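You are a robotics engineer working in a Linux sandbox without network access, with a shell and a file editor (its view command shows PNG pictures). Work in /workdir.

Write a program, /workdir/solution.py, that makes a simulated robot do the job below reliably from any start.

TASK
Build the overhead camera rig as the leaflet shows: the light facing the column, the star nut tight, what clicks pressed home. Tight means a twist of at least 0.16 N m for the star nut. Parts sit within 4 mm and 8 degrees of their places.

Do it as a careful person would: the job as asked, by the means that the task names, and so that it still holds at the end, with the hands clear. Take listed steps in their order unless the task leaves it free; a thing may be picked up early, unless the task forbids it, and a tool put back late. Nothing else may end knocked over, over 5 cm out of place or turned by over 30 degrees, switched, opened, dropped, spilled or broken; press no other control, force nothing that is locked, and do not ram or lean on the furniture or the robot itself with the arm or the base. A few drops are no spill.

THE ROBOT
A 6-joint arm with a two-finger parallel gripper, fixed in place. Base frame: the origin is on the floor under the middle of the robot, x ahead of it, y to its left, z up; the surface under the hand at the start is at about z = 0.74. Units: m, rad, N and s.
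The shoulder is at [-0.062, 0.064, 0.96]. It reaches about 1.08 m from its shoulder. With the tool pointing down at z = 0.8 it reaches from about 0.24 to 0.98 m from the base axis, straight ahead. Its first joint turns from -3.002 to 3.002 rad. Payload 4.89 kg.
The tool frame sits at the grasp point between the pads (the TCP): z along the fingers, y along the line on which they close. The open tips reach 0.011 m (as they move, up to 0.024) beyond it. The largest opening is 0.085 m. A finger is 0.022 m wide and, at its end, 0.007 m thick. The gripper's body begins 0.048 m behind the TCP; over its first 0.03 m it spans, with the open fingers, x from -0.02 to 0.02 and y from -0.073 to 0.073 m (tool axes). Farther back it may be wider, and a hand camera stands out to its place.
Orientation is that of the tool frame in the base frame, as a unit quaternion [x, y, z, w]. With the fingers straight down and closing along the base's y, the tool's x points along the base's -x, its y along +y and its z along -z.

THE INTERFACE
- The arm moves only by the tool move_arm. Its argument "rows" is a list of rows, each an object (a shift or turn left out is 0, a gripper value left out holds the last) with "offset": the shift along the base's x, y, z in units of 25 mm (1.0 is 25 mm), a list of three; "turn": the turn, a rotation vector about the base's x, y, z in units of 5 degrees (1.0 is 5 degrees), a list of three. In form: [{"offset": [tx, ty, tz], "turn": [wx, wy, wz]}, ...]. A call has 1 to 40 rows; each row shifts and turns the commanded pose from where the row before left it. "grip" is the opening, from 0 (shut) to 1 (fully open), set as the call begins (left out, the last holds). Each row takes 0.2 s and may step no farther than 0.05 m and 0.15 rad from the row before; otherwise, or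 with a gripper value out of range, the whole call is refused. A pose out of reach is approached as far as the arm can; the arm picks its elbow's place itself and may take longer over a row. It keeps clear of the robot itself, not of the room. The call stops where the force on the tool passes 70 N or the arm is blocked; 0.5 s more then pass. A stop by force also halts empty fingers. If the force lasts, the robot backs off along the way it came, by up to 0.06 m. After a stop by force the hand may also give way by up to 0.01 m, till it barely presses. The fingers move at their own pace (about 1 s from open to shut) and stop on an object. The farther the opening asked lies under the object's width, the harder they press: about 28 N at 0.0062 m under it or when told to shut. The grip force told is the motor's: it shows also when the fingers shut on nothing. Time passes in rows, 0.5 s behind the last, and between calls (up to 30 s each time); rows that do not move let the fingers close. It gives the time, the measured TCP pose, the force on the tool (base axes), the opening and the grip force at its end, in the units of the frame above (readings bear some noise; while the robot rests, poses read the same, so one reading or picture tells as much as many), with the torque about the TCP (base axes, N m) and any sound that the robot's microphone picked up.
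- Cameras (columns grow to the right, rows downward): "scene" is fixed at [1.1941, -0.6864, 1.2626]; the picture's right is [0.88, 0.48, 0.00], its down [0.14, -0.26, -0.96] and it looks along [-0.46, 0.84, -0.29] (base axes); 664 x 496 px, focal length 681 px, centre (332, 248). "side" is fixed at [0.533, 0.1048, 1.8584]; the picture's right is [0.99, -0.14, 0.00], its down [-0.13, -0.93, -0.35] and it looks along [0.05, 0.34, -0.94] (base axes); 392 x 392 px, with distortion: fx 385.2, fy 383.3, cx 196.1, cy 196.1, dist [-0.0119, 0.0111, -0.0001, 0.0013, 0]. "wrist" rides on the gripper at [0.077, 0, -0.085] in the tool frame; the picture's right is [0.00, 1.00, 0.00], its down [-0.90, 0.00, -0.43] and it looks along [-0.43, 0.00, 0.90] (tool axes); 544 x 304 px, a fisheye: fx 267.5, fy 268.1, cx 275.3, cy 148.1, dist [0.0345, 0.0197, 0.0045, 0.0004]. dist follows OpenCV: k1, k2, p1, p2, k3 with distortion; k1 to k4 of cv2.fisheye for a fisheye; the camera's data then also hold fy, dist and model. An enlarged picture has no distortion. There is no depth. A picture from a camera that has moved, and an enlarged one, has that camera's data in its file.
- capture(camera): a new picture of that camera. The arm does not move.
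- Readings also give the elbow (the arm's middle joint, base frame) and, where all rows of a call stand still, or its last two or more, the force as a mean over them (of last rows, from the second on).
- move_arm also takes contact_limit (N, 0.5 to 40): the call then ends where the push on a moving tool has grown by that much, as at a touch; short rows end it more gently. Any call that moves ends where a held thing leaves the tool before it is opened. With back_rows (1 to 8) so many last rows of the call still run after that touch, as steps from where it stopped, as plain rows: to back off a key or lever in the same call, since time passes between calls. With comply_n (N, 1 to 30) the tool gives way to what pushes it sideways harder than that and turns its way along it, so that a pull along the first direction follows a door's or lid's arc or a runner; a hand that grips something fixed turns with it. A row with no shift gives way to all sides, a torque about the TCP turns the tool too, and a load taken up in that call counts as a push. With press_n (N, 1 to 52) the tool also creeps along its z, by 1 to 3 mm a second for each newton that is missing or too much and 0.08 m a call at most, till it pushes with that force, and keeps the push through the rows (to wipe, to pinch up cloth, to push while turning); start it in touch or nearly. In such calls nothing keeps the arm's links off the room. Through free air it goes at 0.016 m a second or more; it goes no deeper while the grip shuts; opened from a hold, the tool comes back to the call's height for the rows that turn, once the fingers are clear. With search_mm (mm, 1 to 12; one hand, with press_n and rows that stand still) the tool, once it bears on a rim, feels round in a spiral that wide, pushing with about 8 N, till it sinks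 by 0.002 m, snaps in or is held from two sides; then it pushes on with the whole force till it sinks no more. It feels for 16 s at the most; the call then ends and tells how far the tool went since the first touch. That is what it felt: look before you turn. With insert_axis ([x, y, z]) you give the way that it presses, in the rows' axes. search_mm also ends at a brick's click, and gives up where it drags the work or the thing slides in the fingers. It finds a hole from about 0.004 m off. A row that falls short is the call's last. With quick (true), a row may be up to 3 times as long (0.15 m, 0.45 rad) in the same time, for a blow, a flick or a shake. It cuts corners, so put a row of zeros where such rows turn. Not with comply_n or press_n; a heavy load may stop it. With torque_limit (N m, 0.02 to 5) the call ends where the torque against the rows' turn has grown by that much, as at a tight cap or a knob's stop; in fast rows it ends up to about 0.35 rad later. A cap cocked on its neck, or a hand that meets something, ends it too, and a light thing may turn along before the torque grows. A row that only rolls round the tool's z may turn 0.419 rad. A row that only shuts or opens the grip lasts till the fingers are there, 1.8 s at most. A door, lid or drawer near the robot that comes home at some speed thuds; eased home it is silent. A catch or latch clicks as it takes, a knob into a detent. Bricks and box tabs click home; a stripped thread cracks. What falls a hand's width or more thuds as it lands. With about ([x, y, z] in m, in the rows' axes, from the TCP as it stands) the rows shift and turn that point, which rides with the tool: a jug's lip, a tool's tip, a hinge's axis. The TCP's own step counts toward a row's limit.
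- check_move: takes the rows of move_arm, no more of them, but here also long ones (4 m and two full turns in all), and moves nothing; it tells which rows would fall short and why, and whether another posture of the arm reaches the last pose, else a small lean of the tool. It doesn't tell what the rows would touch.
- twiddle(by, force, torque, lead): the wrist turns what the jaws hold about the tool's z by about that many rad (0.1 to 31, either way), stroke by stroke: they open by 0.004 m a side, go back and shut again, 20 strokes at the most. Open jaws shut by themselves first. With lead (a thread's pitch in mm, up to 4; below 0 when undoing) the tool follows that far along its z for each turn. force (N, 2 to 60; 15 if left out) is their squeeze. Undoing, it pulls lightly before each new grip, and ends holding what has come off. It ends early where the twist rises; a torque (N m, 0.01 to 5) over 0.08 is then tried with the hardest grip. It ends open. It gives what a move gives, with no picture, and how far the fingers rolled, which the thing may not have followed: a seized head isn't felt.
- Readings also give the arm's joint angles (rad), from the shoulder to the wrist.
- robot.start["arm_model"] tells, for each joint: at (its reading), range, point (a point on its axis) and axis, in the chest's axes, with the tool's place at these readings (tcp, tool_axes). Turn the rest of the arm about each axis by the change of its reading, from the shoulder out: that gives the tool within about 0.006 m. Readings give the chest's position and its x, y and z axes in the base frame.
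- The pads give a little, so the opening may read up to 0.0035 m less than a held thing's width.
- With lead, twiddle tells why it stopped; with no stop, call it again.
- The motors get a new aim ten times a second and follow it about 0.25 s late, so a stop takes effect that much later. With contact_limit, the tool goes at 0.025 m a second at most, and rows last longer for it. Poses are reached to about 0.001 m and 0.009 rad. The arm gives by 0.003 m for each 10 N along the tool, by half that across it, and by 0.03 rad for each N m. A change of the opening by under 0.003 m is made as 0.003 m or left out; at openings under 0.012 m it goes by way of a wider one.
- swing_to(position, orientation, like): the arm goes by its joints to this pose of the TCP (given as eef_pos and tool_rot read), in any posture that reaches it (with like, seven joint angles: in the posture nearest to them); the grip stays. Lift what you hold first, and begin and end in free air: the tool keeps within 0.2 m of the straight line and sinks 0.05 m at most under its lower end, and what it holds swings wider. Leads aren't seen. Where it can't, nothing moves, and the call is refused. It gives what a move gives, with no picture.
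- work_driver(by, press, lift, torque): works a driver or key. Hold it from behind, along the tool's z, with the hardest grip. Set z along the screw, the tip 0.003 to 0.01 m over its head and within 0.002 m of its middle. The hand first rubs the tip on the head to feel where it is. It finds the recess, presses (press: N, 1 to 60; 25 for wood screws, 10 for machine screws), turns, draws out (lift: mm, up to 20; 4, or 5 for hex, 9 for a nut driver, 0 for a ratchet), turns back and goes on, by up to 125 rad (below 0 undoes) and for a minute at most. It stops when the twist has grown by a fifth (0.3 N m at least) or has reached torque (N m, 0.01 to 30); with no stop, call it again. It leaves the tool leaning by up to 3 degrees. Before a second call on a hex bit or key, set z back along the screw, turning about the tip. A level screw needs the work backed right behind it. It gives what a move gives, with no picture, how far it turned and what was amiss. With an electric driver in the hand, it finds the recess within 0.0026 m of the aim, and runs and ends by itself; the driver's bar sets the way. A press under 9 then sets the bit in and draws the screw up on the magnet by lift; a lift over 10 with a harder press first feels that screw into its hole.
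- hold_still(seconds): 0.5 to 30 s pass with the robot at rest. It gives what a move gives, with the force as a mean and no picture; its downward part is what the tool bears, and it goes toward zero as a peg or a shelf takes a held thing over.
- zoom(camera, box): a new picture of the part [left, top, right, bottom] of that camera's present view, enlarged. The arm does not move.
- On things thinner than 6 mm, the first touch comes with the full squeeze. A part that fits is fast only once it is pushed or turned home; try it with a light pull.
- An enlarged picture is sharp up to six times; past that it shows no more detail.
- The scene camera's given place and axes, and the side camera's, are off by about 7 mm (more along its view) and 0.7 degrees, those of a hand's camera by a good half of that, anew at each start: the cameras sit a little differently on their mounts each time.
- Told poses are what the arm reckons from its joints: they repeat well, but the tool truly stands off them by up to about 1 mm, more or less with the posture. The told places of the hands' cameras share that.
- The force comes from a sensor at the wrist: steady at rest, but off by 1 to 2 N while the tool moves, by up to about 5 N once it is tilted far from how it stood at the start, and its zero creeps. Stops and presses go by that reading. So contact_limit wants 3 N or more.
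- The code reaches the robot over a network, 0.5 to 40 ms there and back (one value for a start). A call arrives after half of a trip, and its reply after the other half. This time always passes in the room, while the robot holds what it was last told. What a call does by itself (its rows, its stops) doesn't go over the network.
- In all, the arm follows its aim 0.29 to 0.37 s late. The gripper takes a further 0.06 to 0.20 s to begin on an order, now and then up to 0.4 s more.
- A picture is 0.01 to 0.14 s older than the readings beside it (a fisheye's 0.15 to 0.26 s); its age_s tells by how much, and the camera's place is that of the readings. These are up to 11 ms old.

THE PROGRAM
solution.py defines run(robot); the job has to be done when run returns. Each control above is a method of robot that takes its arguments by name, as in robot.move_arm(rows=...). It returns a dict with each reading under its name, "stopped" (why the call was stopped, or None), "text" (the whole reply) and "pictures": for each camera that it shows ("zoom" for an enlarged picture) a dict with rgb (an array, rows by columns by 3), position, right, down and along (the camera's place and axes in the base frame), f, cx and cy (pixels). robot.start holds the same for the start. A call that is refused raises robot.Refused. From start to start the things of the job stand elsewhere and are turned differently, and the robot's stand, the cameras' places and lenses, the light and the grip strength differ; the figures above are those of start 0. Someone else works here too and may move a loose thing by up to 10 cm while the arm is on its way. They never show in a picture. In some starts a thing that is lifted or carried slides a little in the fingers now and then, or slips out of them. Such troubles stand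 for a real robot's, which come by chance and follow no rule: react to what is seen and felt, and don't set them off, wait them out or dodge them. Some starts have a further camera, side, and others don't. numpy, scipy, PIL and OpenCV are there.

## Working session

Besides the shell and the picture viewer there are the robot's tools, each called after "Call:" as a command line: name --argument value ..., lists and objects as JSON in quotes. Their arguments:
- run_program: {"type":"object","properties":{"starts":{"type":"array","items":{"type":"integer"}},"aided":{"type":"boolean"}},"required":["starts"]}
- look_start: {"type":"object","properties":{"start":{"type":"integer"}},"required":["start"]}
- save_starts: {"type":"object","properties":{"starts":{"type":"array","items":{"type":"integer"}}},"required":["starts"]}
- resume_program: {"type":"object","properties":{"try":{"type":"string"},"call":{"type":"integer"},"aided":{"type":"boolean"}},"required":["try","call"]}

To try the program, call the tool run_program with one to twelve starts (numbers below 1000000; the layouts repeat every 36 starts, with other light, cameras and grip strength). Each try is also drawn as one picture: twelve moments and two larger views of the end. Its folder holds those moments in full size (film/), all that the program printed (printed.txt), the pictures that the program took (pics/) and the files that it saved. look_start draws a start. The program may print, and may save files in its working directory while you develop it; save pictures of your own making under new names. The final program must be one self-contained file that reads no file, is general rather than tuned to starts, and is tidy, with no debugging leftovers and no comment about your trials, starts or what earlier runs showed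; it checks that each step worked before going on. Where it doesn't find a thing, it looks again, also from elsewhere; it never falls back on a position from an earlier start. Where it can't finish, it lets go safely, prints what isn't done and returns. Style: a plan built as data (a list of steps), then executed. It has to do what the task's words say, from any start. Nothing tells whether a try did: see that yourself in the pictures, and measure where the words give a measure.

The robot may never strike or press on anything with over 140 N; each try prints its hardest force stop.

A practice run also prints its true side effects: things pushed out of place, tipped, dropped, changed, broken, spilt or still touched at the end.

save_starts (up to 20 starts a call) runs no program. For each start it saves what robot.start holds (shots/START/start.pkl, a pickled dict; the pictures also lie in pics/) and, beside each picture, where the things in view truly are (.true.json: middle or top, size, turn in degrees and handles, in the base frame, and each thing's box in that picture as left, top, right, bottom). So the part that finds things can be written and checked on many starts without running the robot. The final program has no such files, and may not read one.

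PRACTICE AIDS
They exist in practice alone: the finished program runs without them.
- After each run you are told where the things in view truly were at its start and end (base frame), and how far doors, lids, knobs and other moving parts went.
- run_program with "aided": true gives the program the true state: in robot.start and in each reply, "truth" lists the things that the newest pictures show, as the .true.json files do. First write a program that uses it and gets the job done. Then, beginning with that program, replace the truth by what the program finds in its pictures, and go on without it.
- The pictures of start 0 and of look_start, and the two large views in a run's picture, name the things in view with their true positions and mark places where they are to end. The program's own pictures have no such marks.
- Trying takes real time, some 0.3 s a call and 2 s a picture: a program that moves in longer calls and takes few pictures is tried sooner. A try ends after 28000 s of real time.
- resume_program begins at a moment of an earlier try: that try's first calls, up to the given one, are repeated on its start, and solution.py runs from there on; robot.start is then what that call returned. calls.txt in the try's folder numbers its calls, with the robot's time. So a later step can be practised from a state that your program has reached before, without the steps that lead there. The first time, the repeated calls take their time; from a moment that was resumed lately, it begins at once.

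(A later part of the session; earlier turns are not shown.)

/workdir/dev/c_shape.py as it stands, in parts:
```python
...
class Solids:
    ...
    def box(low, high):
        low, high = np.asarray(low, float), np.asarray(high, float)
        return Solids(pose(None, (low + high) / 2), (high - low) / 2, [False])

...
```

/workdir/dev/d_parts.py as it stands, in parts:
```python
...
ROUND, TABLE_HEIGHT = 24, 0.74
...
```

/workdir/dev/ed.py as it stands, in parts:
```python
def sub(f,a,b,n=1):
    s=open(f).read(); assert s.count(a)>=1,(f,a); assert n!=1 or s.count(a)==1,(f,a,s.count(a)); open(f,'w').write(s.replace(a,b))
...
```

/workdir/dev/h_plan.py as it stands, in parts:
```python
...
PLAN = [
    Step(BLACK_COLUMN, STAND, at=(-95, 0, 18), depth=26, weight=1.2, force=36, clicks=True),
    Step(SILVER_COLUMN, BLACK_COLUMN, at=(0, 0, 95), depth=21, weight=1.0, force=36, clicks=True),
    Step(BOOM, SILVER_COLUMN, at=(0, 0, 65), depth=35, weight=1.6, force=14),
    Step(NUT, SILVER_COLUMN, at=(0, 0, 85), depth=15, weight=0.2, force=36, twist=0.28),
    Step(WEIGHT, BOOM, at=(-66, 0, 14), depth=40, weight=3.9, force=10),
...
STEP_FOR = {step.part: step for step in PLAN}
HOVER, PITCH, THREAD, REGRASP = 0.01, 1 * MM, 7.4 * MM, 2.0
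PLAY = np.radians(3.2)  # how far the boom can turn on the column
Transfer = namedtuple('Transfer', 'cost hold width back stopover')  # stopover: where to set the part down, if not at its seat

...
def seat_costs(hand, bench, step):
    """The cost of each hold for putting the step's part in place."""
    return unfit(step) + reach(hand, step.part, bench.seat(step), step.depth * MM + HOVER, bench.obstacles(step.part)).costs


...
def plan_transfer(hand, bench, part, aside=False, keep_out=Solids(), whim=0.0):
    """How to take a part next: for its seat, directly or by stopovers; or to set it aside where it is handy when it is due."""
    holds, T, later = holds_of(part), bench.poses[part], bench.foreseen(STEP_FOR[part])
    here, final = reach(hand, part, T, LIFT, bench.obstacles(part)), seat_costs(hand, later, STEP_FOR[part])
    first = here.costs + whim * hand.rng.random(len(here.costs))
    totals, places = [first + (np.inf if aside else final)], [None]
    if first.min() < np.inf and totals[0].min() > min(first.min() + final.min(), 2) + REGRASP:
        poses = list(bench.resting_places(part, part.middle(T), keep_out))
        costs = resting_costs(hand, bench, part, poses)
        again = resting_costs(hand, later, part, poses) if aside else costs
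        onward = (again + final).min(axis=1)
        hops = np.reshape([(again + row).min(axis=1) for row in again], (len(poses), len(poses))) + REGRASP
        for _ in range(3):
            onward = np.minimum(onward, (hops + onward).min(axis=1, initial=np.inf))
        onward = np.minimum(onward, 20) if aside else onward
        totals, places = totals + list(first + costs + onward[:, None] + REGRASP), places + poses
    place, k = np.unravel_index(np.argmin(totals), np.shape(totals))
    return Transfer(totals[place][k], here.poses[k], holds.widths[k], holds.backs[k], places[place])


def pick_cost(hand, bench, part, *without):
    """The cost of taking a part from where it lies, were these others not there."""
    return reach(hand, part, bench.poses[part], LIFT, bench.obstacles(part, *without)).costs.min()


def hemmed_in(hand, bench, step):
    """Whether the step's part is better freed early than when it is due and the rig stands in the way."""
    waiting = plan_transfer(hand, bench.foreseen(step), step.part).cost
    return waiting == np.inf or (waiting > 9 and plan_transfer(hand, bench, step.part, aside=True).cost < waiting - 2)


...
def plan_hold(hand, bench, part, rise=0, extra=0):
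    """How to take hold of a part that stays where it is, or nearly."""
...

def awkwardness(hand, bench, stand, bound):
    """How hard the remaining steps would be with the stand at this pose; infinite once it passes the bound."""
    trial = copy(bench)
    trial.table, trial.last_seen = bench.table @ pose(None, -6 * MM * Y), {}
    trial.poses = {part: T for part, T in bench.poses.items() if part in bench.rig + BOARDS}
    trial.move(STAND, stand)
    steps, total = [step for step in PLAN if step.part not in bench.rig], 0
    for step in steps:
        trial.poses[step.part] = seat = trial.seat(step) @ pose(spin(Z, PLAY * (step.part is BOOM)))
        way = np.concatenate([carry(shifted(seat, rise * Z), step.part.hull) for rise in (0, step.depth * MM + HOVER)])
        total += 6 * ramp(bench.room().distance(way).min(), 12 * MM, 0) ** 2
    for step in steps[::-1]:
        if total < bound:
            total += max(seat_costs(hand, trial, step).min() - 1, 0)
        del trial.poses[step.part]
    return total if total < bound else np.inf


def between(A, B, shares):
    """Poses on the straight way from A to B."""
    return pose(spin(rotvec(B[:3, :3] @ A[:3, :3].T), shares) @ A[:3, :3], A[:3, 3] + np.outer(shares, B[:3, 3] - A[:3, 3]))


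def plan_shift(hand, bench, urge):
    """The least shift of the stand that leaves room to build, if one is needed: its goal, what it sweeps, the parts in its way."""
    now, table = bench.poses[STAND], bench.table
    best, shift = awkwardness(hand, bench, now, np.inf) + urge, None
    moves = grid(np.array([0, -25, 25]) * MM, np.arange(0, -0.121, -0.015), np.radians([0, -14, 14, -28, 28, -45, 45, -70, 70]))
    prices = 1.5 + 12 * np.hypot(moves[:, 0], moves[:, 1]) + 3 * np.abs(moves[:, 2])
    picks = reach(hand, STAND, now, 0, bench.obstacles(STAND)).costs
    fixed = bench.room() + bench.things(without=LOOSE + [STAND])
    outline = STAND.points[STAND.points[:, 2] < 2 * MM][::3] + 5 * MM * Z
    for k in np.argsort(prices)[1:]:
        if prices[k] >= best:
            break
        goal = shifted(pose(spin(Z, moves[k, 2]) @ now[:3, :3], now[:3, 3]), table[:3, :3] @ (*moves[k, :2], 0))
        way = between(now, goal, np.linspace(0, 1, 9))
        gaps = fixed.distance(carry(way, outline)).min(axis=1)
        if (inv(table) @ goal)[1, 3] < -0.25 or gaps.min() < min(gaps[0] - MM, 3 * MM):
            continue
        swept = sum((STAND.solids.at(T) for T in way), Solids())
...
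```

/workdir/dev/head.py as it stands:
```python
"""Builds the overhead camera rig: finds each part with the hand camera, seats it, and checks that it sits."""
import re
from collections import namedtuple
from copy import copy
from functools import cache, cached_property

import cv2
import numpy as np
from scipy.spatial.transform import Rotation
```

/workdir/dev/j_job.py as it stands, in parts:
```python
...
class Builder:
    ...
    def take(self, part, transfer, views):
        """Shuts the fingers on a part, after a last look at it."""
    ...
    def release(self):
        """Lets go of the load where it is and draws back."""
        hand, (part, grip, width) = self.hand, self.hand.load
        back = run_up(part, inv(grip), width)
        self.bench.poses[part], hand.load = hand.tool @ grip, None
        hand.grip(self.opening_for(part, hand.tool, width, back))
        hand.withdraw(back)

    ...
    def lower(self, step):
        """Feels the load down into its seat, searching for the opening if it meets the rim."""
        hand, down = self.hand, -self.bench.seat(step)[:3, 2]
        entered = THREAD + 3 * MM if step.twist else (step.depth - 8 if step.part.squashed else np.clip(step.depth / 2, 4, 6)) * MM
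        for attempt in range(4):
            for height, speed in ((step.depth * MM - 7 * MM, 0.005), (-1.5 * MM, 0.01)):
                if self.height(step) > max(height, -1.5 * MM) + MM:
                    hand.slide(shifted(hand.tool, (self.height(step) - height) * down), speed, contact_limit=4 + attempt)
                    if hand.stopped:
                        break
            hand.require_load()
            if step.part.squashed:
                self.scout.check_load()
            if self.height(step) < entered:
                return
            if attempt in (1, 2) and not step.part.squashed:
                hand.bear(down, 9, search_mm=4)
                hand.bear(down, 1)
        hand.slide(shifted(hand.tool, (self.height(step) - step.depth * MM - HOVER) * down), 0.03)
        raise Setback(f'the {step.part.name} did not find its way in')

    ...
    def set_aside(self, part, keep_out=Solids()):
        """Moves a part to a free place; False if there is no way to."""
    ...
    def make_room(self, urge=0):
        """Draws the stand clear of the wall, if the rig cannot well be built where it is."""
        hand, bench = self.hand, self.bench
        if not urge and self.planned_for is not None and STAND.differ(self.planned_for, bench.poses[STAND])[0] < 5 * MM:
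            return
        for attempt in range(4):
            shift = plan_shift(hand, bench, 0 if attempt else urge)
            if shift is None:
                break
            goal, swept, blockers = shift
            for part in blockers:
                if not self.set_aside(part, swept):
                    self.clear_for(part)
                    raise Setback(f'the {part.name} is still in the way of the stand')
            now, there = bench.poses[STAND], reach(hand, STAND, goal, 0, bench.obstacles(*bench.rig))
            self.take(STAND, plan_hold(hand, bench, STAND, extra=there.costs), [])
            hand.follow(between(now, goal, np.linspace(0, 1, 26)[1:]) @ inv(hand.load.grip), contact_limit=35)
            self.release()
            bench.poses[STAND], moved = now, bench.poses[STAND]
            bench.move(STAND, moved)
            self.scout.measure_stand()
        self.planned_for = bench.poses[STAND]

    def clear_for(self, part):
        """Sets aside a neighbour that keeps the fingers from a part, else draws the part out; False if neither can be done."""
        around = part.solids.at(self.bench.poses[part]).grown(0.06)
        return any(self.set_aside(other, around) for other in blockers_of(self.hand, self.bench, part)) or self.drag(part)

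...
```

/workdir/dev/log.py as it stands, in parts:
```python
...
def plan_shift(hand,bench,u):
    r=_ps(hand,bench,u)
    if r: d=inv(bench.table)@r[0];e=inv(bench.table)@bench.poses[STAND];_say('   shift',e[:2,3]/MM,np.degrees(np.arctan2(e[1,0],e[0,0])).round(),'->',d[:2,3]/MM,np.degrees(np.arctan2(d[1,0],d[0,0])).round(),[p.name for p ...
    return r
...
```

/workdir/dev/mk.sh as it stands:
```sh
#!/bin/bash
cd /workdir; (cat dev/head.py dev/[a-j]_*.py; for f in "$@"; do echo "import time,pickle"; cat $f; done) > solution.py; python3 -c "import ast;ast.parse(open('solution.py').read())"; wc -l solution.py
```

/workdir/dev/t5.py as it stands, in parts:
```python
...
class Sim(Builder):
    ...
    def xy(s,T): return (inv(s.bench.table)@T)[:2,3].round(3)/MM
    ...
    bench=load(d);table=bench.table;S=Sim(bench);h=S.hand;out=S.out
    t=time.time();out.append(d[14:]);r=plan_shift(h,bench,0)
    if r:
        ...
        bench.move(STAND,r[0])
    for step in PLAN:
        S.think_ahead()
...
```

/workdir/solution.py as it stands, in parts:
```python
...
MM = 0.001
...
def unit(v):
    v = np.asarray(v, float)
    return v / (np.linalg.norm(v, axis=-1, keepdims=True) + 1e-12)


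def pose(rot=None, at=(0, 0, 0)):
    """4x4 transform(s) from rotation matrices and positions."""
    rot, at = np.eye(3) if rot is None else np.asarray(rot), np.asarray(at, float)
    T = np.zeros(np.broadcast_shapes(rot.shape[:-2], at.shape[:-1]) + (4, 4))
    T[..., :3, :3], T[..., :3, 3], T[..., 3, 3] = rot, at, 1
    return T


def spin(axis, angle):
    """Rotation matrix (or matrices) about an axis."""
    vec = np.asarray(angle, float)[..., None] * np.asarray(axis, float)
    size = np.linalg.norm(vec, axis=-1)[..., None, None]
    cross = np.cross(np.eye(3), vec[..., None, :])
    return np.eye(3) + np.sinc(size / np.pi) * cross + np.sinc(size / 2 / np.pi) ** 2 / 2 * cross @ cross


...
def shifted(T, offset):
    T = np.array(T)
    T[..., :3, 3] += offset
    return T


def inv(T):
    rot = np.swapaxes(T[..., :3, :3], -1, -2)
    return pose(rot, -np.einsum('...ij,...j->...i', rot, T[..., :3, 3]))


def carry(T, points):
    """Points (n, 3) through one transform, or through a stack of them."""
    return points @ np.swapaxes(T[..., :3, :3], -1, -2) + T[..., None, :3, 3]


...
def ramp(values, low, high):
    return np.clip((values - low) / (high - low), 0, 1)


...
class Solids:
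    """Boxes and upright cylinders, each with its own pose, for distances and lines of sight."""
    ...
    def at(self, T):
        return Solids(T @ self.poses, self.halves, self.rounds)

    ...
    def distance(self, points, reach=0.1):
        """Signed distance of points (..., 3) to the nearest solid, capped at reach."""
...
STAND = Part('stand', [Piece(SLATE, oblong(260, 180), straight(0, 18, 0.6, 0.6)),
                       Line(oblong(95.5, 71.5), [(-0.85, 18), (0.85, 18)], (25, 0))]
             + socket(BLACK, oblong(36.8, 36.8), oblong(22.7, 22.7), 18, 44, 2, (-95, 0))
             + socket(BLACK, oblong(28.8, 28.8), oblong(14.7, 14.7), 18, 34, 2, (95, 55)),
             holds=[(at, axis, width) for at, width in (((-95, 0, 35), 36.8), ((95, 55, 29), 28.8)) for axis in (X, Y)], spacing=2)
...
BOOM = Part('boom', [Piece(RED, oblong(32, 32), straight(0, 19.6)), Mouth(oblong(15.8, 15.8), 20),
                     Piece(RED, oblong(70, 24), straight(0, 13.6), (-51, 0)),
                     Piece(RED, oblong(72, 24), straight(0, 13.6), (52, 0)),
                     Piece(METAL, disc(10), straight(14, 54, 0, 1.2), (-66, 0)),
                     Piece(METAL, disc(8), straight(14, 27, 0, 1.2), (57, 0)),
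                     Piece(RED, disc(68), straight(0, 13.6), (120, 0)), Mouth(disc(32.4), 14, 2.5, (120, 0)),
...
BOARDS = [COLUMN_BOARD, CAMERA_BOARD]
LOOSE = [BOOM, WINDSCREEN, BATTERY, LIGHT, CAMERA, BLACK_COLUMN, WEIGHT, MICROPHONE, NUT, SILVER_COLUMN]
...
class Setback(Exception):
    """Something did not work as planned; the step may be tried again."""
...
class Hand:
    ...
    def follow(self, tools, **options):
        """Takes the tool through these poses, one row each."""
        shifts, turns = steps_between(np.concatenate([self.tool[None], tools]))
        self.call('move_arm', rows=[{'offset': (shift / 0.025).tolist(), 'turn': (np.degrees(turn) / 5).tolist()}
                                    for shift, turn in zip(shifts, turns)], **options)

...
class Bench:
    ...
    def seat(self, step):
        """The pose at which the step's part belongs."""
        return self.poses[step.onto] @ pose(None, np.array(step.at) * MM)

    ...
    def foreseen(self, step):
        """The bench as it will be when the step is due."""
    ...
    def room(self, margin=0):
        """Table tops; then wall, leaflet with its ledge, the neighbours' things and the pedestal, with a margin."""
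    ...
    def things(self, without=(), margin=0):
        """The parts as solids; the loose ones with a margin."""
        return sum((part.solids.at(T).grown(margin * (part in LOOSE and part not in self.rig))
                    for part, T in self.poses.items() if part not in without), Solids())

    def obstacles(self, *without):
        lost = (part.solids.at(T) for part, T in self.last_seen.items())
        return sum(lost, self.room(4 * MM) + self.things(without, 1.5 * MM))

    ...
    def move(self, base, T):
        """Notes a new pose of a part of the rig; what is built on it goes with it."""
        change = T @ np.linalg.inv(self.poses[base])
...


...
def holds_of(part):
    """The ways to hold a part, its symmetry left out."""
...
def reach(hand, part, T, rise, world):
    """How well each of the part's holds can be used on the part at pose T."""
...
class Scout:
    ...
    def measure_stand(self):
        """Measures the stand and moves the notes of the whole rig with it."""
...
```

```bash
cd /workdir/dev; cp h_plan.py /tmp/h_plan_036.py; cp j_job.py /tmp/j_job_036.py; cp ../solution.py /tmp/solution_036.py; cat ed.py; python3 - <<'EOF'
from ed import *
s=open(H).read()
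i=s.index('def awkwardness(')
s=s[:i]+'''def awkwardness(hand, bench, stand, bound):
    """How hard the remaining steps would be with the stand at this pose; infinite once it passes the bound."""
    trial = copy(bench)
    trial.table, trial.last_seen = bench.table @ pose(None, -6 * MM * Y), {}
    trial.poses = {part: T for part, T in bench.poses.items() if part in bench.rig + BOARDS}
    trial.move(STAND, stand)
    steps, total = [step for step in PLAN if step.part not in bench.rig], 0
    for step in steps:
        trial.poses[step.part] = seat = trial.seat(step) @ pose(spin(Z, PLAY * (step.part is BOOM)))
        way = np.concatenate([carry(shifted(seat, rise * Z), step.part.hull) for rise in (0, step.depth * MM + HOVER)])
        total += 6 * ramp(bench.room().distance(way).min(), 12 * MM, 0) ** 2
    for step in steps[::-1]:
        if total < bound:
            total += np.clip(seat_costs(hand, trial, step).min() - 1, 0, HOPELESS)
        del trial.poses[step.part]
    return total if total < bound else np.inf


def towed(start, socket, shift):
    """The poses through which the stand goes when it is drawn by a socket: it trails like a cart."""
    way = [start]
    for share in np.linspace(0, 1, 25)[1:]:
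        rot = way[-1][:3, :3]
        rot = spin(Z, np.cross(unit(rot @ socket), shift / 24)[2] / WHEELBASE) @ rot
        way.append(pose(rot, carry(start, socket[None])[0] + share * shift - rot @ socket))
    return np.array(way)


def plan_shift(hand, bench, urge):
    """The least pull on the stand that leaves room to build, or None if none is needed."""
    now, table = bench.poses[STAND], bench.table
    best, plan = awkwardness(hand, bench, now, np.inf) + urge, None
    picks = reach(hand, STAND, now, 0, bench.obstacles(STAND)).costs
    fixed = bench.room() + bench.things(without=LOOSE + [STAND])
    outline = STAND.points[STAND.points[:, 2] < 2 * MM][::3] + 5 * MM * Z
    for length, heading, step in product(np.arange(0.025, 0.16, 0.02), np.radians(np.arange(-210, 31, 30)), (PLAN[0], PLAN[-1])):
        socket = np.array(step.at) * (MM, MM, 0)
        way = towed(now, socket, length * table[:3, :3] @ spin(Z, heading) @ X)
        overhang = FRONT_EDGE - carry(inv(table) @ way[-1], outline)[:, 1].min()
        price = 1.5 + 12 * length + 40 * max(overhang + 0.01, 0)
        gaps = fixed.distance(carry(way[::3], outline)).min(axis=1)
        if price >= best or overhang > 0.04 or gaps.min() < min(gaps[0] - MM, 3 * MM):
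            continue
        swept = sum((STAND.solids.at(T) for T in way[::3]), Solids())
        blockers = [part for part, T in bench.poses.items()
                    if part in LOOSE and part not in bench.rig and swept.distance(carry(T, part.hull)).min() < 4 * MM]
        onward = reach(hand, STAND, way[-1], 0, bench.obstacles(*bench.rig, *blockers)).costs
        onward[holds_of(STAND).poses[:, :3, 3] @ socket < 0] = np.inf
        price += REGRASP * len(blockers) + 0.15 * (picks + onward).min()
        total = price + awkwardness(hand, bench, way[-1], best - price) if price < best else np.inf
        if total < best:
            best, plan = total, Pull(way, onward, swept, blockers)
    return plan
'''
open(H,'w').write(s)
sub(H,'''Transfer = namedtuple(''','''WHEELBASE = 0.3  # drawn by a socket, the stand turns about a point this far from it
Pull = namedtuple('Pull', 'way costs swept blockers')  # of the stand: its poses, the holds' costs, what it sweeps, the parts in its way
Transfer = namedtuple(''')
sub(H,"HOVER, PITCH, THREAD, REGRASP = 0.01, 1 * MM, 7.4 * MM, 2.0","HOVER, PITCH, THREAD = 0.01, 1 * MM, 7.4 * MM\nREGRASP, HOPELESS = 2.0, 20.0  # costs")
sub(H,"np.minimum(onward, 20)","np.minimum(onward, HOPELESS)")
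sub(H,'''    waiting = plan_transfer(hand, bench.foreseen(step), step.part).cost
    return waiting == np.inf or (waiting > 9 and plan_transfer(hand, bench, step.part, aside=True).cost < waiting - 2)
''','''    later = bench.foreseen(step)
    waiting = min(plan_transfer(hand, later, step.part).cost, HOPELESS)
    return waiting > 9 and (pick_cost(hand, later, step.part) == np.inf
                            or plan_transfer(hand, bench, step.part, aside=True).cost < waiting - 2)
''')
sub('head.py',"from functools import cache, cached_property\n","from functools import cache, cached_property\nfrom itertools import product\n")
between(J,"        for attempt in range(4):\n            shift = plan_shift","        self.planned_for = bench.poses[STAND]\n",'''        for attempt in range(4):
            pull = plan_shift(hand, bench, 0 if attempt else urge)
            if pull is None:
                break
            for part in pull.blockers:
                if not self.set_aside(part, pull.swept):
                    self.clear_for(part)
                    raise Setback(f'the {part.name} is still in the way of the stand')
            self.take(STAND, plan_hold(hand, bench, STAND, extra=pull.costs), [])
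            hand.follow(pull.way[1:] @ inv(pull.way[0]) @ hand.tool, contact_limit=35)
            self.release()
            bench.poses[STAND], moved = pull.way[0], bench.poses[STAND]
            bench.move(STAND, moved)
            self.scout.measure_stand()
''')
EOF
grep -n "0\.32\|TABLE_HEIGHT =" [a-j]_*.py | cut -c1-200; sed -n '/def make_room/,/def clear_for/p' j_job.py; cat lib.py
```

```text
def sub(f,a,b,n=1):
    s=open(f).read(); assert s.count(a)>=1,(f,a); assert n!=1 or s.count(a)==1,(f,a,s.count(a)); open(f,'w').write(s.replace(a,b))
def between(f,a,b,new):
    s=open(f).read();i=s.index(a);j=s.index(b,i) if b else len(s);open(f,'w').write(s[:i]+new+s[j:])
A,B,C,D,E,F,G,H,I,J,L=['/workdir/dev/'+x+'.py' for x in('a_geo','b_arm','c_shape','d_parts','e_vision','f_motion','g_bench','h_plan','i_eyes','j_job','log')]
d_parts.py:133:ROUND, TABLE_HEIGHT = 24, 0.74
e_vision.py:35:            SLATE: ramp(warm, 0.06, -0.04) * ramp(warm, -0.5, -0.35) * ramp(level, 0.2, 0.32),
g_bench.py:34:        tops = (Solids.box((-2, -0.32, -0.06), (2, 0.1, 0)) + Solids.box((-2, -0.9, -0.06), (-0.485, 0, 0))
    def make_room(self, urge=0):
        """Draws the stand clear of the wall, if the rig cannot well be built where it is."""
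        hand, bench = self.hand, self.bench
        if not urge and self.planned_for is not None and STAND.differ(self.planned_for, bench.poses[STAND])[0] < 5 * MM:
            return
        for attempt in range(4):
            pull = plan_shift(hand, bench, 0 if attempt else urge)
            if pull is None:
                break
            for part in pull.blockers:
                if not self.set_aside(part, pull.swept):
                    self.clear_for(part)
                    raise Setback(f'the {part.name} is still in the way of the stand')
            self.take(STAND, plan_hold(hand, bench, STAND, extra=pull.costs), [])
            hand.follow(pull.way[1:] @ inv(pull.way[0]) @ hand.tool, contact_limit=35)
            self.release()
            bench.poses[STAND], moved = pull.way[0], bench.poses[STAND]
            bench.move(STAND, moved)
            self.scout.measure_stand()
        self.planned_for = bench.poses[STAND]

    def clear_for(self, part):
import os,sys,time,pickle,glob,json
os.environ['OMP_NUM_THREADS']=os.environ['OPENBLAS_NUM_THREADS']='1'
sys.path[:0]=['/workdir','/workdir/dev']
for _f in ['/workdir/dev/head.py']+sorted(glob.glob('/workdir/dev/[a-j]_*.py')): exec(compile(open(_f).read(),_f,'exec'))
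np.set_printoptions(precision=2,suppress=True,linewidth=200)
from mont import mont
from PIL import Image
def truth(s):
    d={}
    for f in glob.glob(f'/workdir/shots/{s}/pics/*.true.json')+glob.glob(f'/workdir/shots/{s%36}/pics/*.true.json')+glob.glob(f'/workdir/shots/{s%36+36}/pics/*.true.json'):
        for t in json.load(open(f))['things']: d[t['name']]=t
    return d
def overlay(view,items,gamma=0.8):
    im=(255*(view.rgb/255.)**gamma).astype('u1');im[view.clear==0]//=2
    for i,(part,T) in enumerate(items):
        k,sil=part.seen_edges((inv(T)@view.camera)[:3,3])
        for p,s in zip(view.project(carry(inv(view.camera)@T,part.points[k])),sil):
            if 0<=p[0]<543 and 0<=p[1]<543: im[int(round(p[1])),int(round(p[0]))]=(0,255,0) if s else (0,255,255)
    return im
NAMES={'slate stand':STAND,'column board':COLUMN_BOARD,'camera board':CAMERA_BOARD,'black column':BLACK_COLUMN,'silver column':SILVER_COLUMN,'red boom':BOOM,'star nut':NUT,'counterweight':WEIGHT,'small camera':CAMERA,'battery pack':BATTERY,'microphone':MICROPHONE,'foam windscreen':WINDSCREEN,'video light':LIGHT}
TRUE_NAME={v:k for k,v in NAMES.items()}
def load_survey(d):
    D=pickle.load(open(d+'/log.pkl','rb'));st=D['start']
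    eye=Eye(D['wrist'],pose(Rotation.from_quat(st['tool_rot']).as_matrix(),st['eef_pos']))
    V=[View(l['pic'],eye,l['width']) for l in D['log']];eye.cast=colour_cast([v.rgb for v in V[:D['n']]])
    T={t['name']:t for l in D['log'] for t in l['truth']}
    return eye,V[:D['n']],V[D['n']:],D['table'],T
def true_pose(part,t):
    R=spin(Z,np.radians(t['yaw']));return pose(R,np.array(t['centre'])-R@part.centre)
```

```bash
cd /workdir/dev; python3 - <<'EOF'
from ed import *
sub(D,"ROUND, TABLE_HEIGHT = 24, 0.74","ROUND, TABLE_HEIGHT, FRONT_EDGE = 24, 0.74, -0.32")
sub(G,"Solids.box((-2, -0.32, -0.06), (2, 0.1, 0))","Solids.box((-2, FRONT_EDGE, -0.06), (2, 0.1, 0))")
sub(L,"if r: d=inv(bench.table)@r[0];","if r: d=inv(bench.table)@r.way[-1];")
s=open(L).read();print([l for l in s.split('\n') if 'r.way' in l])
sub('/workdir/dev/t5.py',s2:=open('/workdir/dev/t5.py').read()[open('/workdir/dev/t5.py').read().index("    t=time.time();out.append"):open('/workdir/dev/t5.py').read().index("    for step in PLAN:")],'''    t=time.time();out.append(d[14:]);ya=lambda T:np.degrees(np.arctan2(*(inv(table)@T)[1::-1,0])).round()
    out.append(f'{S.xy(bench.poses[STAND])}{ya(bench.poses[STAND])} awk {awkwardness(h,bench,bench.poses[STAND],np.inf):.1f}')
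    for k in range(4):
        r=plan_shift(h,bench,0)
        if not r: break
        sock='col' if holds_of(STAND).poses[r.costs.argmin(),0,3]<0 else 'lig'
        for p in r.blockers: S.set_aside(p,r.swept)
        bench.move(STAND,r.way[-1]);out.append(f'PULL {sock} {S.xy(r.way[-1])}{ya(r.way[-1])} awk {awkwardness(h,bench,bench.poses[STAND],np.inf):.1f} {time.time()-t:.0f}s')
    if os.environ.get('ONLY'): print(' '.join(out),f'{time.time()-t:.0f}s',flush=True);continue
''')
EOF
cd /workdir; ALL="runs/034_start0 runs/034_start1 runs/036_start2 runs/034_start3 runs/036_start4 runs/035_start5 runs/035_start6 runs/034_start7 runs/036_start8 runs/035_start9"; ALL2="runs/035_start10 runs/036_start11 runs/036_start12 runs/035_start13 runs/035_start14 runs/035_start15 runs/034_start16 runs/036_start17 runs/036_start18 runs/036_start19"; echo $ALL > dev/all1; echo $ALL2 > dev/all2; (ONLY=1 python3 dev/t5.py $ALL > /tmp/o1 2>&1 & ONLY=1 python3 dev/t5.py $ALL2 > /tmp/o2 2>&1; wait); cat /tmp/o1 /tmp/o2
```

```text
["    if r: d=inv(bench.table)@r.way[-1];e=inv(bench.table)@bench.poses[STAND];_say('   shift',e[:2,3]/MM,np.degrees(np.arctan2(e[1,0],e[0,0])).round(),'->',d[:2,3]/MM,np.degrees(np.arctan2(d[1,0],d[0,0])).round(),[p.name for p in r[2]])"]
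0 [ -11. -102.]-8.0 awk 20.0 PULL lig [ -15. -132.]-16.0 awk 0.0 6s 7s
1 [  13. -130.]-5.0 awk 20.0 PULL lig [  10. -147.]-9.0 awk 0.0 6s 7s
2 [ -23. -108.]5.0 awk 20.0 PULL lig [ -33. -155.]-5.0 awk 0.0 9s 10s
3 [  -5. -126.]4.0 awk 20.0 PULL lig [   9. -151.]-5.0 awk 0.7 8s 9s
4 [  6. -96.]-3.0 awk 20.0 PULL lig [   0. -127.]-11.0 awk 3.2 5s PULL lig [  20. -133.]-14.0 awk 0.0 8s 10s
5 [ -50. -164.]96.0 awk 20.0 PULL col [  -5. -168.]108.0 awk 0.0 9s 10s
6 [ -24. -117.]-3.0 awk 20.0 PULL lig [ -30. -149.]-11.0 awk 0.0 6s 8s
7 [  22. -156.]-82.0 awk 52.0 PULL lig [  33. -213.]-89.0 awk 0.0 25s 26s
8 [ -11. -217.]-175.0 awk 0.0 3s
9 [ 19. -98.]-6.0 awk 20.0 PULL lig [  14. -129.]-14.0 awk 0.0 7s 8s
10 [  19. -122.]4.0 awk 20.0 ASIDE(cou 3.4 [ 285. -154.]) PULL lig [  12. -155.]-3.0 awk 1.7 12s 13s
11 [  22. -114.]-8.0 awk 20.0 PULL lig [  19. -131.]-12.0 awk 0.0 8s 9s
12 [  -0. -113.]5.0 awk 20.0 PULL lig [ -11. -160.]-6.0 awk 0.1 10s 11s
13 [   3. -181.]171.0 awk 0.0 2s
14 [   8. -208.]-2.0 awk 0.0 2s
15 [   1. -104.]6.0 awk 20.0 ASIDE(mic 5.7 [ 300. -190.]) ASIDE(cam 3.0 [ 390. -154.]) PULL lig [  29. -150.]-10.0 awk 0.0 19s 21s
16 [   8. -124.]-0.0 awk 20.0 ASIDE(bat 4.8 [ 330. -238.]) PULL lig [ -19. -155.]-5.0 awk 0.0 15s 17s
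17 [   3. -158.]-126.0 awk 32.0 PULL col [  10. -175.]-131.0 awk 0.0 13s 14s
18 [ -29. -157.]70.0 awk 20.0 PULL col [  31. -204.]89.0 awk 0.4 12s 13s
19 [   5. -113.]3.0 awk 20.0 PULL lig [  27. -149.]-10.0 awk 0.0 12s 13s
```

```bash
cd /workdir; sed -i 's/\[p.name for p in r\[2\]\]/[p.name for p in r.blockers]/' dev/log.py; dev/mk.sh dev/log.py; python3 -c "import ast;ast.parse(open('solution.py').read())"
```

```text
2404 solution.py
```

Call:
run_program --starts '[18,19,7,4,3,15,10,5]'

```text
start 18: the program ran to its end; ended at 1283 s after 662 calls; force stops 0; side effects: none; picture: runs/037_start18/film.png
truly, at the start (base frame, m): slate stand middle [0.566, 0.517, 0.762], turned 25.0 degrees; red boom middle [0.272, 0.656, 0.775], turned -42.0 degrees; counterweight middle [0.382, 0.888, 0.759], turned -159.0 degrees; small camera middle [0.896, 0.142, 0.762], turned 37.0 degrees; black column middle [0.39, 0.801, 0.806], turned -45.0 degrees; silver column middle [0.46, 0.73, 0.798], turned -45.0 degrees; star nut middle [0.367, 0.73, 0.758], turned -30.0 degrees; battery pack middle [0.748, 0.404, 0.759], turned -175.0 degrees; microphone middle [0.922, 0.306, 0.759], turned 54.0 degrees; foam windscreen middle [0.925, 0.208, 0.76], turned 39.0 degrees; video light middle [0.82, 0.371, 0.79], turned 27.0 degrees; column board middle [0.368, 0.709, 0.748], turned -45.0 degrees; gas cartridge middle [-0.078, 0.795, 0.774], turned -45.0 degrees; cartridge rest middle [-0.075, 0.798, 0.748], turned -45.0 degrees
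truly, at the end (base frame, m): slate stand middle [0.571, 0.451, 0.762], turned 45.0 degrees; red boom middle [0.526, 0.409, 0.945], turned 47.0 degrees; counterweight middle [0.459, 0.337, 0.948], turned 165.0 degrees; small camera middle [0.585, 0.472, 0.937], turned -134.0 degrees; black column middle [0.503, 0.384, 0.816], turned -44.0 degrees; silver column middle [0.503, 0.384, 0.904], turned -133.0 degrees; star nut middle [0.503, 0.384, 0.949], turned -67.0 degrees; battery pack middle [0.585, 0.472, 0.974], turned -134.0 degrees; microphone middle [0.543, 0.427, 0.961], turned -39.0 degrees; foam windscreen middle [0.543, 0.427, 0.992], turned 69.0 degrees; video light middle [0.6, 0.557, 0.801], turned 45.0 degrees; camera board middle [0.784, 0.298, 0.748], turned -50.0 degrees; leaflet middle [0.699, 0.609, 1.05], turned -45.0 degrees
cpu 165

start 19: the program ran to its end; ended at 1279 s after 645 calls; force stops 0; side effects: none; picture: runs/037_start19/film.png
truly, at the start (base frame, m): slate stand middle [0.586, 0.418, 0.762], turned -42.0 degrees; red boom middle [0.201, 0.638, 0.775], turned -79.0 degrees; counterweight middle [0.398, 0.535, 0.762], turned 55.0 degrees; small camera middle [0.756, 0.037, 0.779], turned 8.0 degrees; black column middle [0.357, 0.693, 0.806], turned -45.0 degrees; silver column middle [0.428, 0.622, 0.798], turned -45.0 degrees; star nut middle [0.471, 0.333, 0.75], turned -130.0 degrees; battery pack middle [0.658, 0.117, 0.759], turned -173.0 degrees; microphone middle [0.883, 0.139, 0.759], turned -66.0 degrees; foam windscreen middle [0.738, 0.243, 0.768], turned -85.0 degrees; video light middle [0.919, 0.228, 0.752], turned 39.0 degrees; column board middle [0.336, 0.601, 0.748], turned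 -45.0 degrees; leaflet middle [0.664, 0.503, 1.05], turned -45.0 degrees
truly, at the end (base frame, m): slate stand middle [0.548, 0.383, 0.762], turned -48.0 degrees; red boom middle [0.508, 0.429, 0.945], turned -47.0 degrees; counterweight middle [0.44, 0.501, 0.948], turned 9.0 degrees; small camera middle [0.567, 0.367, 0.937], turned 132.0 degrees; black column middle [0.484, 0.453, 0.816], turned -46.0 degrees; silver column middle [0.484, 0.453, 0.904], turned -46.0 degrees; star nut middle [0.485, 0.453, 0.949], turned -97.0 degrees; battery pack middle [0.567, 0.366, 0.974], turned 132.0 degrees; microphone middle [0.524, 0.411, 0.961], turned -160.0 degrees; foam windscreen middle [0.525, 0.411, 0.992], turned -70.0 degrees; video light middle [0.653, 0.35, 0.801], turned -47.0 degrees; camera board middle [0.766, 0.164, 0.748], turned -51.0 degrees; lemon oil bottle middle [0.909, -0.199, 0.806], turned -45.0 degrees; chilli oil bottle middle [0.969, -0.139, 0.806], turned -45.0 degrees; dome nut middle [0.849, -0.259, 0.758], turned -45.0 degrees
the stand has moved
cpu 157

start 7: the program ran to its end; ended at 1433 s after 734 calls; force stops 0; side effects: none; picture: runs/037_start7/film.png
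truly, at the start (base frame, m): slate stand middle [0.534, 0.553, 0.762], turned -127.0 degrees; red boom middle [0.184, 0.871, 0.772], turned -128.0 degrees; counterweight middle [0.454, 0.693, 0.754], turned -169.0 degrees; small camera middle [0.857, 0.194, 0.762], turned -16.0 degrees; black column middle [0.319, 0.872, 0.806], turned -45.0 degrees; silver column middle [0.39, 0.801, 0.798], turned -45.0 degrees; star nut middle [0.414, 0.865, 0.75], turned 123.0 degrees; battery pack middle [0.735, 0.371, 0.759], turned -39.0 degrees; microphone middle [0.674, 0.309, 0.759], turned -97.0 degrees; foam windscreen middle [0.899, 0.305, 0.76], turned 107.0 degrees; video light middle [0.756, 0.323, 0.758], turned 161.0 degrees; wooden post middle [0.768, -0.128, 0.768], turned -45.0 degrees; dome nut middle [0.814, -0.082, 0.758], turned -45.0 degrees; lemon oil bottle middle [0.874, -0.022, 0.806], turned -45.0 degrees; chilli oil bottle middle [0.934, 0.038, 0.806], turned -45.0 degrees; wooden post middle [0.824, -0.185, 0.768], turned -45.0 degrees
truly, at the end (base frame, m): slate stand middle [0.504, 0.509, 0.762], turned -135.0 degrees; red boom middle [0.547, 0.551, 0.945], turned -133.0 degrees; counterweight middle [0.614, 0.624, 0.948], turned -109.0 degrees; small camera middle [0.489, 0.488, 0.937], turned 46.0 degrees; black column middle [0.57, 0.576, 0.816], turned -133.0 degrees; silver column middle [0.57, 0.576, 0.904], turned -43.0 degrees; star nut middle [0.57, 0.576, 0.949], turned 55.0 degrees; battery pack middle [0.488, 0.488, 0.974], turned 46.0 degrees; microphone middle [0.531, 0.534, 0.961], turned -38.0 degrees; foam windscreen middle [0.53, 0.533, 0.992], turned 133.0 degrees; video light middle [0.476, 0.402, 0.8], turned -135.0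 degrees; leaflet middle [0.628, 0.679, 1.05], turned -45.0 degrees
the counterweight does not sit
cpu 201

start 4: the program ran to its end; ended at 1230 s after 664 calls; force stops 0; side effects: none; picture: runs/037_start4/film.png
truly, at the start (base frame, m): slate stand middle [0.635, 0.394, 0.762], turned -48.0 degrees; red boom middle [0.359, 0.518, 0.775], turned -46.0 degrees; counterweight middle [0.364, 0.674, 0.762], turned 142.0 degrees; small camera middle [0.905, 0.255, 0.771], turned 138.0 degrees; black column middle [0.441, 0.664, 0.806], turned -46.0 degrees; silver column middle [0.51, 0.592, 0.798], turned -46.0 degrees; star nut middle [0.427, 0.563, 0.758], turned -177.0 degrees; battery pack middle [0.656, 0.091, 0.756], turned -173.0 degrees; microphone middle [0.493, 0.328, 0.751], turned 71.0 degrees; foam windscreen middle [0.798, 0.048, 0.768], turned 19.0 degrees; video light middle [0.833, 0.128, 0.758], turned 125.0 degrees; column board middle [0.417, 0.573, 0.748], turned -46.0 degrees; leaflet middle [0.699, 0.467, 1.05], turned -45.0 degrees
truly, at the end (base frame, m): slate stand middle [0.619, 0.367, 0.762], turned -60.0 degrees; red boom middle [0.59, 0.421, 0.945], turned -59.0 degrees; counterweight middle [0.54, 0.506, 0.948], turned 115.0 degrees; small camera middle [0.633, 0.347, 0.937], turned 121.0 degrees; black column middle [0.572, 0.45, 0.816], turned -59.0 degrees; silver column middle [0.572, 0.45, 0.904], turned -59.0 degrees; star nut middle [0.572, 0.45, 0.949], turned -171.0 degrees; battery pack middle [0.634, 0.346, 0.974], turned -60.0 degrees; microphone middle [0.602, 0.4, 0.961], turned -164.0 degrees; foam windscreen middle [0.602, 0.399, 0.992], turned 65.0 degrees; video light middle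 [0.714, 0.313, 0.801], turned -60.0 degrees; camera board middle [0.796, 0.14, 0.748], turned -45.0 degrees; lemon oil bottle middle [0.944, -0.234, 0.806], turned -45.0 degrees; chilli oil bottle middle [1.004, -0.174, 0.806], turned -45.0 degrees; dome nut middle [0.884, -0.295, 0.758], turned -45.0 degrees
cpu 146

start 3: the program ran to its end; ended at 1470 s after 768 calls; force stops 0; side effects: none; picture: runs/037_start3/film.png
truly, at the start (base frame, m): slate stand middle [0.571, 0.489, 0.762], turned -41.0 degrees; red boom middle [0.231, 0.67, 0.775], turned -39.0 degrees; counterweight middle [0.394, 0.634, 0.762], turned -26.0 degrees; small camera middle [0.97, 0.172, 0.762], turned -135.0 degrees; black column middle [0.372, 0.769, 0.806], turned -47.0 degrees; silver column middle [0.44, 0.696, 0.798], turned -47.0 degrees; star nut middle [0.327, 0.791, 0.758], turned 71.0 degrees; battery pack middle [0.516, 0.334, 0.751], turned 129.0 degrees; microphone middle [0.735, 0.173, 0.759], turned 76.0 degrees; foam windscreen middle [0.851, 0.384, 0.76], turned 111.0 degrees; video light middle [0.651, 0.287, 0.758], turned 57.0 degrees; camera board middle [0.761, 0.246, 0.748], turned -45.0 degrees; leaflet middle [0.664, 0.573, 1.05], turned -45.0 degrees
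truly, at the end (base frame, m): slate stand middle [0.539, 0.468, 0.762], turned -45.0 degrees; red boom middle [0.496, 0.511, 0.945], turned -45.0 degrees; counterweight middle [0.426, 0.58, 0.948], turned -31.0 degrees; small camera middle [0.557, 0.451, 0.937], turned -45.0 degrees; black column middle [0.472, 0.535, 0.816], turned -44.0 degrees; silver column middle [0.472, 0.535, 0.904], turned -44.0 degrees; star nut middle [0.472, 0.535, 0.949], turned 85.0 degrees; battery pack middle [0.557, 0.45, 0.974], turned 135.0 degrees; microphone middle [0.513, 0.494, 0.961], turned -151.0 degrees; foam windscreen middle [0.514, 0.493, 0.992], turned 122.0 degrees; video light middle [0.644, 0.44, 0.801], turned -46.0 degrees; leaflet middle [0.664, 0.573, 1.05], turned -45.0 degrees; column board middle [0.347, 0.678, 0.748], turned -47.0 degrees
cpu 170

start 15: the program ran to its end; ended at 1771 s after 911 calls; force stops 0; side effects: none; picture: runs/037_start15/film.png
truly, at the start (base frame, m): slate stand middle [0.59, 0.499, 0.762], turned -39.0 degrees; red boom middle [0.268, 0.695, 0.775], turned -67.0 degrees; counterweight middle [0.411, 0.464, 0.754], turned -154.0 degrees; small camera middle [0.658, 0.331, 0.768], turned 51.0 degrees; black column middle [0.381, 0.783, 0.806], turned -44.0 degrees; silver column middle [0.453, 0.714, 0.798], turned -44.0 degrees; star nut middle [0.468, 0.399, 0.75], turned 113.0 degrees; battery pack middle [0.761, 0.101, 0.759], turned 24.0 degrees; microphone middle [0.526, 0.346, 0.751], turned 77.0 degrees; foam windscreen middle [0.825, 0.385, 0.76], turned 26.0 degrees; video light middle [0.964, 0.226, 0.753], turned -28.0 degrees; leaflet middle [0.664, 0.573, 1.05], turned -45.0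 degrees; column board middle [0.361, 0.691, 0.748], turned -44.0 degrees
truly, at the end (base frame, m): slate stand middle [0.58, 0.456, 0.762], turned -57.0 degrees; red boom middle [0.548, 0.508, 0.945], turned -55.0 degrees; counterweight middle [0.492, 0.589, 0.948], turned 17.0 degrees; small camera middle [0.596, 0.437, 0.937], turned 124.0 degrees; black column middle [0.528, 0.536, 0.816], turned -56.0 degrees; silver column middle [0.528, 0.536, 0.904], turned -56.0 degrees; star nut middle [0.528, 0.536, 0.949], turned 132.0 degrees; battery pack middle [0.596, 0.436, 0.974], turned 124.0 degrees; microphone middle [0.561, 0.488, 0.961], turned -92.0 degrees; foam windscreen middle [0.562, 0.487, 0.992], turned 32.0 degrees; video light middle [0.677, 0.407, 0.801], turned -57.0 degrees; leaflet middle [0.664, 0.573, 1.05], turned -45.0 degrees; camera board middle [0.758, 0.222, 0.748], turned -43.0 degrees
the silver column has left the fingers
the counterweight has left the fingers
the light has left the fingers
cpu 305

start 10: the program ran to its end; ended at 1530 s after 802 calls; force stops 0; side effects: none; picture: runs/037_start10/film.png
truly, at the start (base frame, m): slate stand middle [0.591, 0.403, 0.762], turned -41.0 degrees; red boom middle [0.32, 0.524, 0.775], turned -47.0 degrees; counterweight middle [0.411, 0.382, 0.754], turned 56.0 degrees; small camera middle [0.498, 0.284, 0.771], turned -4.0 degrees; black column middle [0.354, 0.695, 0.806], turned -45.0 degrees; silver column middle [0.425, 0.625, 0.798], turned -45.0 degrees; star nut middle [0.371, 0.765, 0.75], turned 67.0 degrees; battery pack middle [0.879, 0.264, 0.751], turned 45.0 degrees; microphone middle [0.673, 0.154, 0.759], turned -68.0 degrees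; foam windscreen middle [0.951, 0.213, 0.76], turned -20.0 degrees; video light middle [0.837, 0.103, 0.76], turned -45.0 degrees; leaflet middle [0.664, 0.503, 1.05], turned -45.0 degrees
truly, at the end (base frame, m): slate stand middle [0.556, 0.381, 0.762], turned -52.0 degrees; red boom middle [0.519, 0.429, 0.945], turned -52.0 degrees; counterweight middle [0.458, 0.507, 0.948], turned 42.0 degrees; small camera middle [0.571, 0.362, 0.937], turned 128.0 degrees; black column middle [0.498, 0.456, 0.816], turned -52.0 degrees; silver column middle [0.498, 0.456, 0.904], turned -52.0 degrees; star nut middle [0.498, 0.456, 0.949], turned -46.0 degrees; battery pack middle [0.572, 0.361, 0.975], turned 128.0 degrees; microphone middle [0.534, 0.41, 0.961], turned 172.0 degrees; foam windscreen middle [0.534, 0.41, 0.992], turned 9.0 degrees; video light middle [0.658, 0.34, 0.8], turned -52.0 degrees; leaflet middle [0.664, 0.503, 1.05], turned -45.0 degrees; camera board middle [0.752, 0.177, 0.748], turned -45.0 degrees
the light did not find its way in
cpu 173

start 5: the program ran to its end; ended at 1522 s after 808 calls; force stops 0; side effects: none; picture: runs/037_start5/film.png
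truly, at the start (base frame, m): slate stand middle [0.583, 0.422, 0.762], turned 51.0 degrees; red boom middle [0.34, 0.555, 0.775], turned -43.0 degrees; counterweight middle [0.355, 0.678, 0.762], turned -1.0 degrees; small camera middle [0.715, 0.199, 0.779], turned 147.0 degrees; black column middle [0.412, 0.706, 0.806], turned -43.0 degrees; silver column middle [0.486, 0.638, 0.798], turned -43.0 degrees; star nut middle [0.514, 0.691, 0.75], turned 15.0 degrees; battery pack middle [0.897, 0.144, 0.759], turned 143.0 degrees; microphone middle [0.8, 0.099, 0.759], turned 174.0 degrees; foam windscreen middle [0.719, 0.298, 0.76], turned 25.0 degrees; video light middle [0.916, 0.242, 0.758], turned 165.0 degrees
truly, at the end (base frame, m): slate stand middle [0.604, 0.392, 0.762], turned 64.0 degrees; red boom middle [0.576, 0.337, 0.945], turned 64.0 degrees; counterweight middle [0.533, 0.248, 0.948], turned -40.0 degrees; small camera middle [0.614, 0.415, 0.937], turned -117.0 degrees; black column middle [0.562, 0.307, 0.816], turned -116.0 degrees; silver column middle [0.562, 0.307, 0.904], turned -116.0 degrees; star nut middle [0.562, 0.307, 0.949], turned 11.0 degrees; battery pack middle [0.615, 0.416, 0.974], turned -117.0 degrees; microphone middle [0.587, 0.359, 0.961], turned -30.0 degrees; foam windscreen middle [0.587, 0.36, 0.992], turned 25.0 degrees; video light middle [0.596, 0.501, 0.801], turned 64.0 degrees; leaflet middle [0.734, 0.503, 1.05], turned -45.0 degrees; column board middle [0.395, 0.614, 0.748], turned -43.0 degrees
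the counterweight does not sit
cpu 200
```

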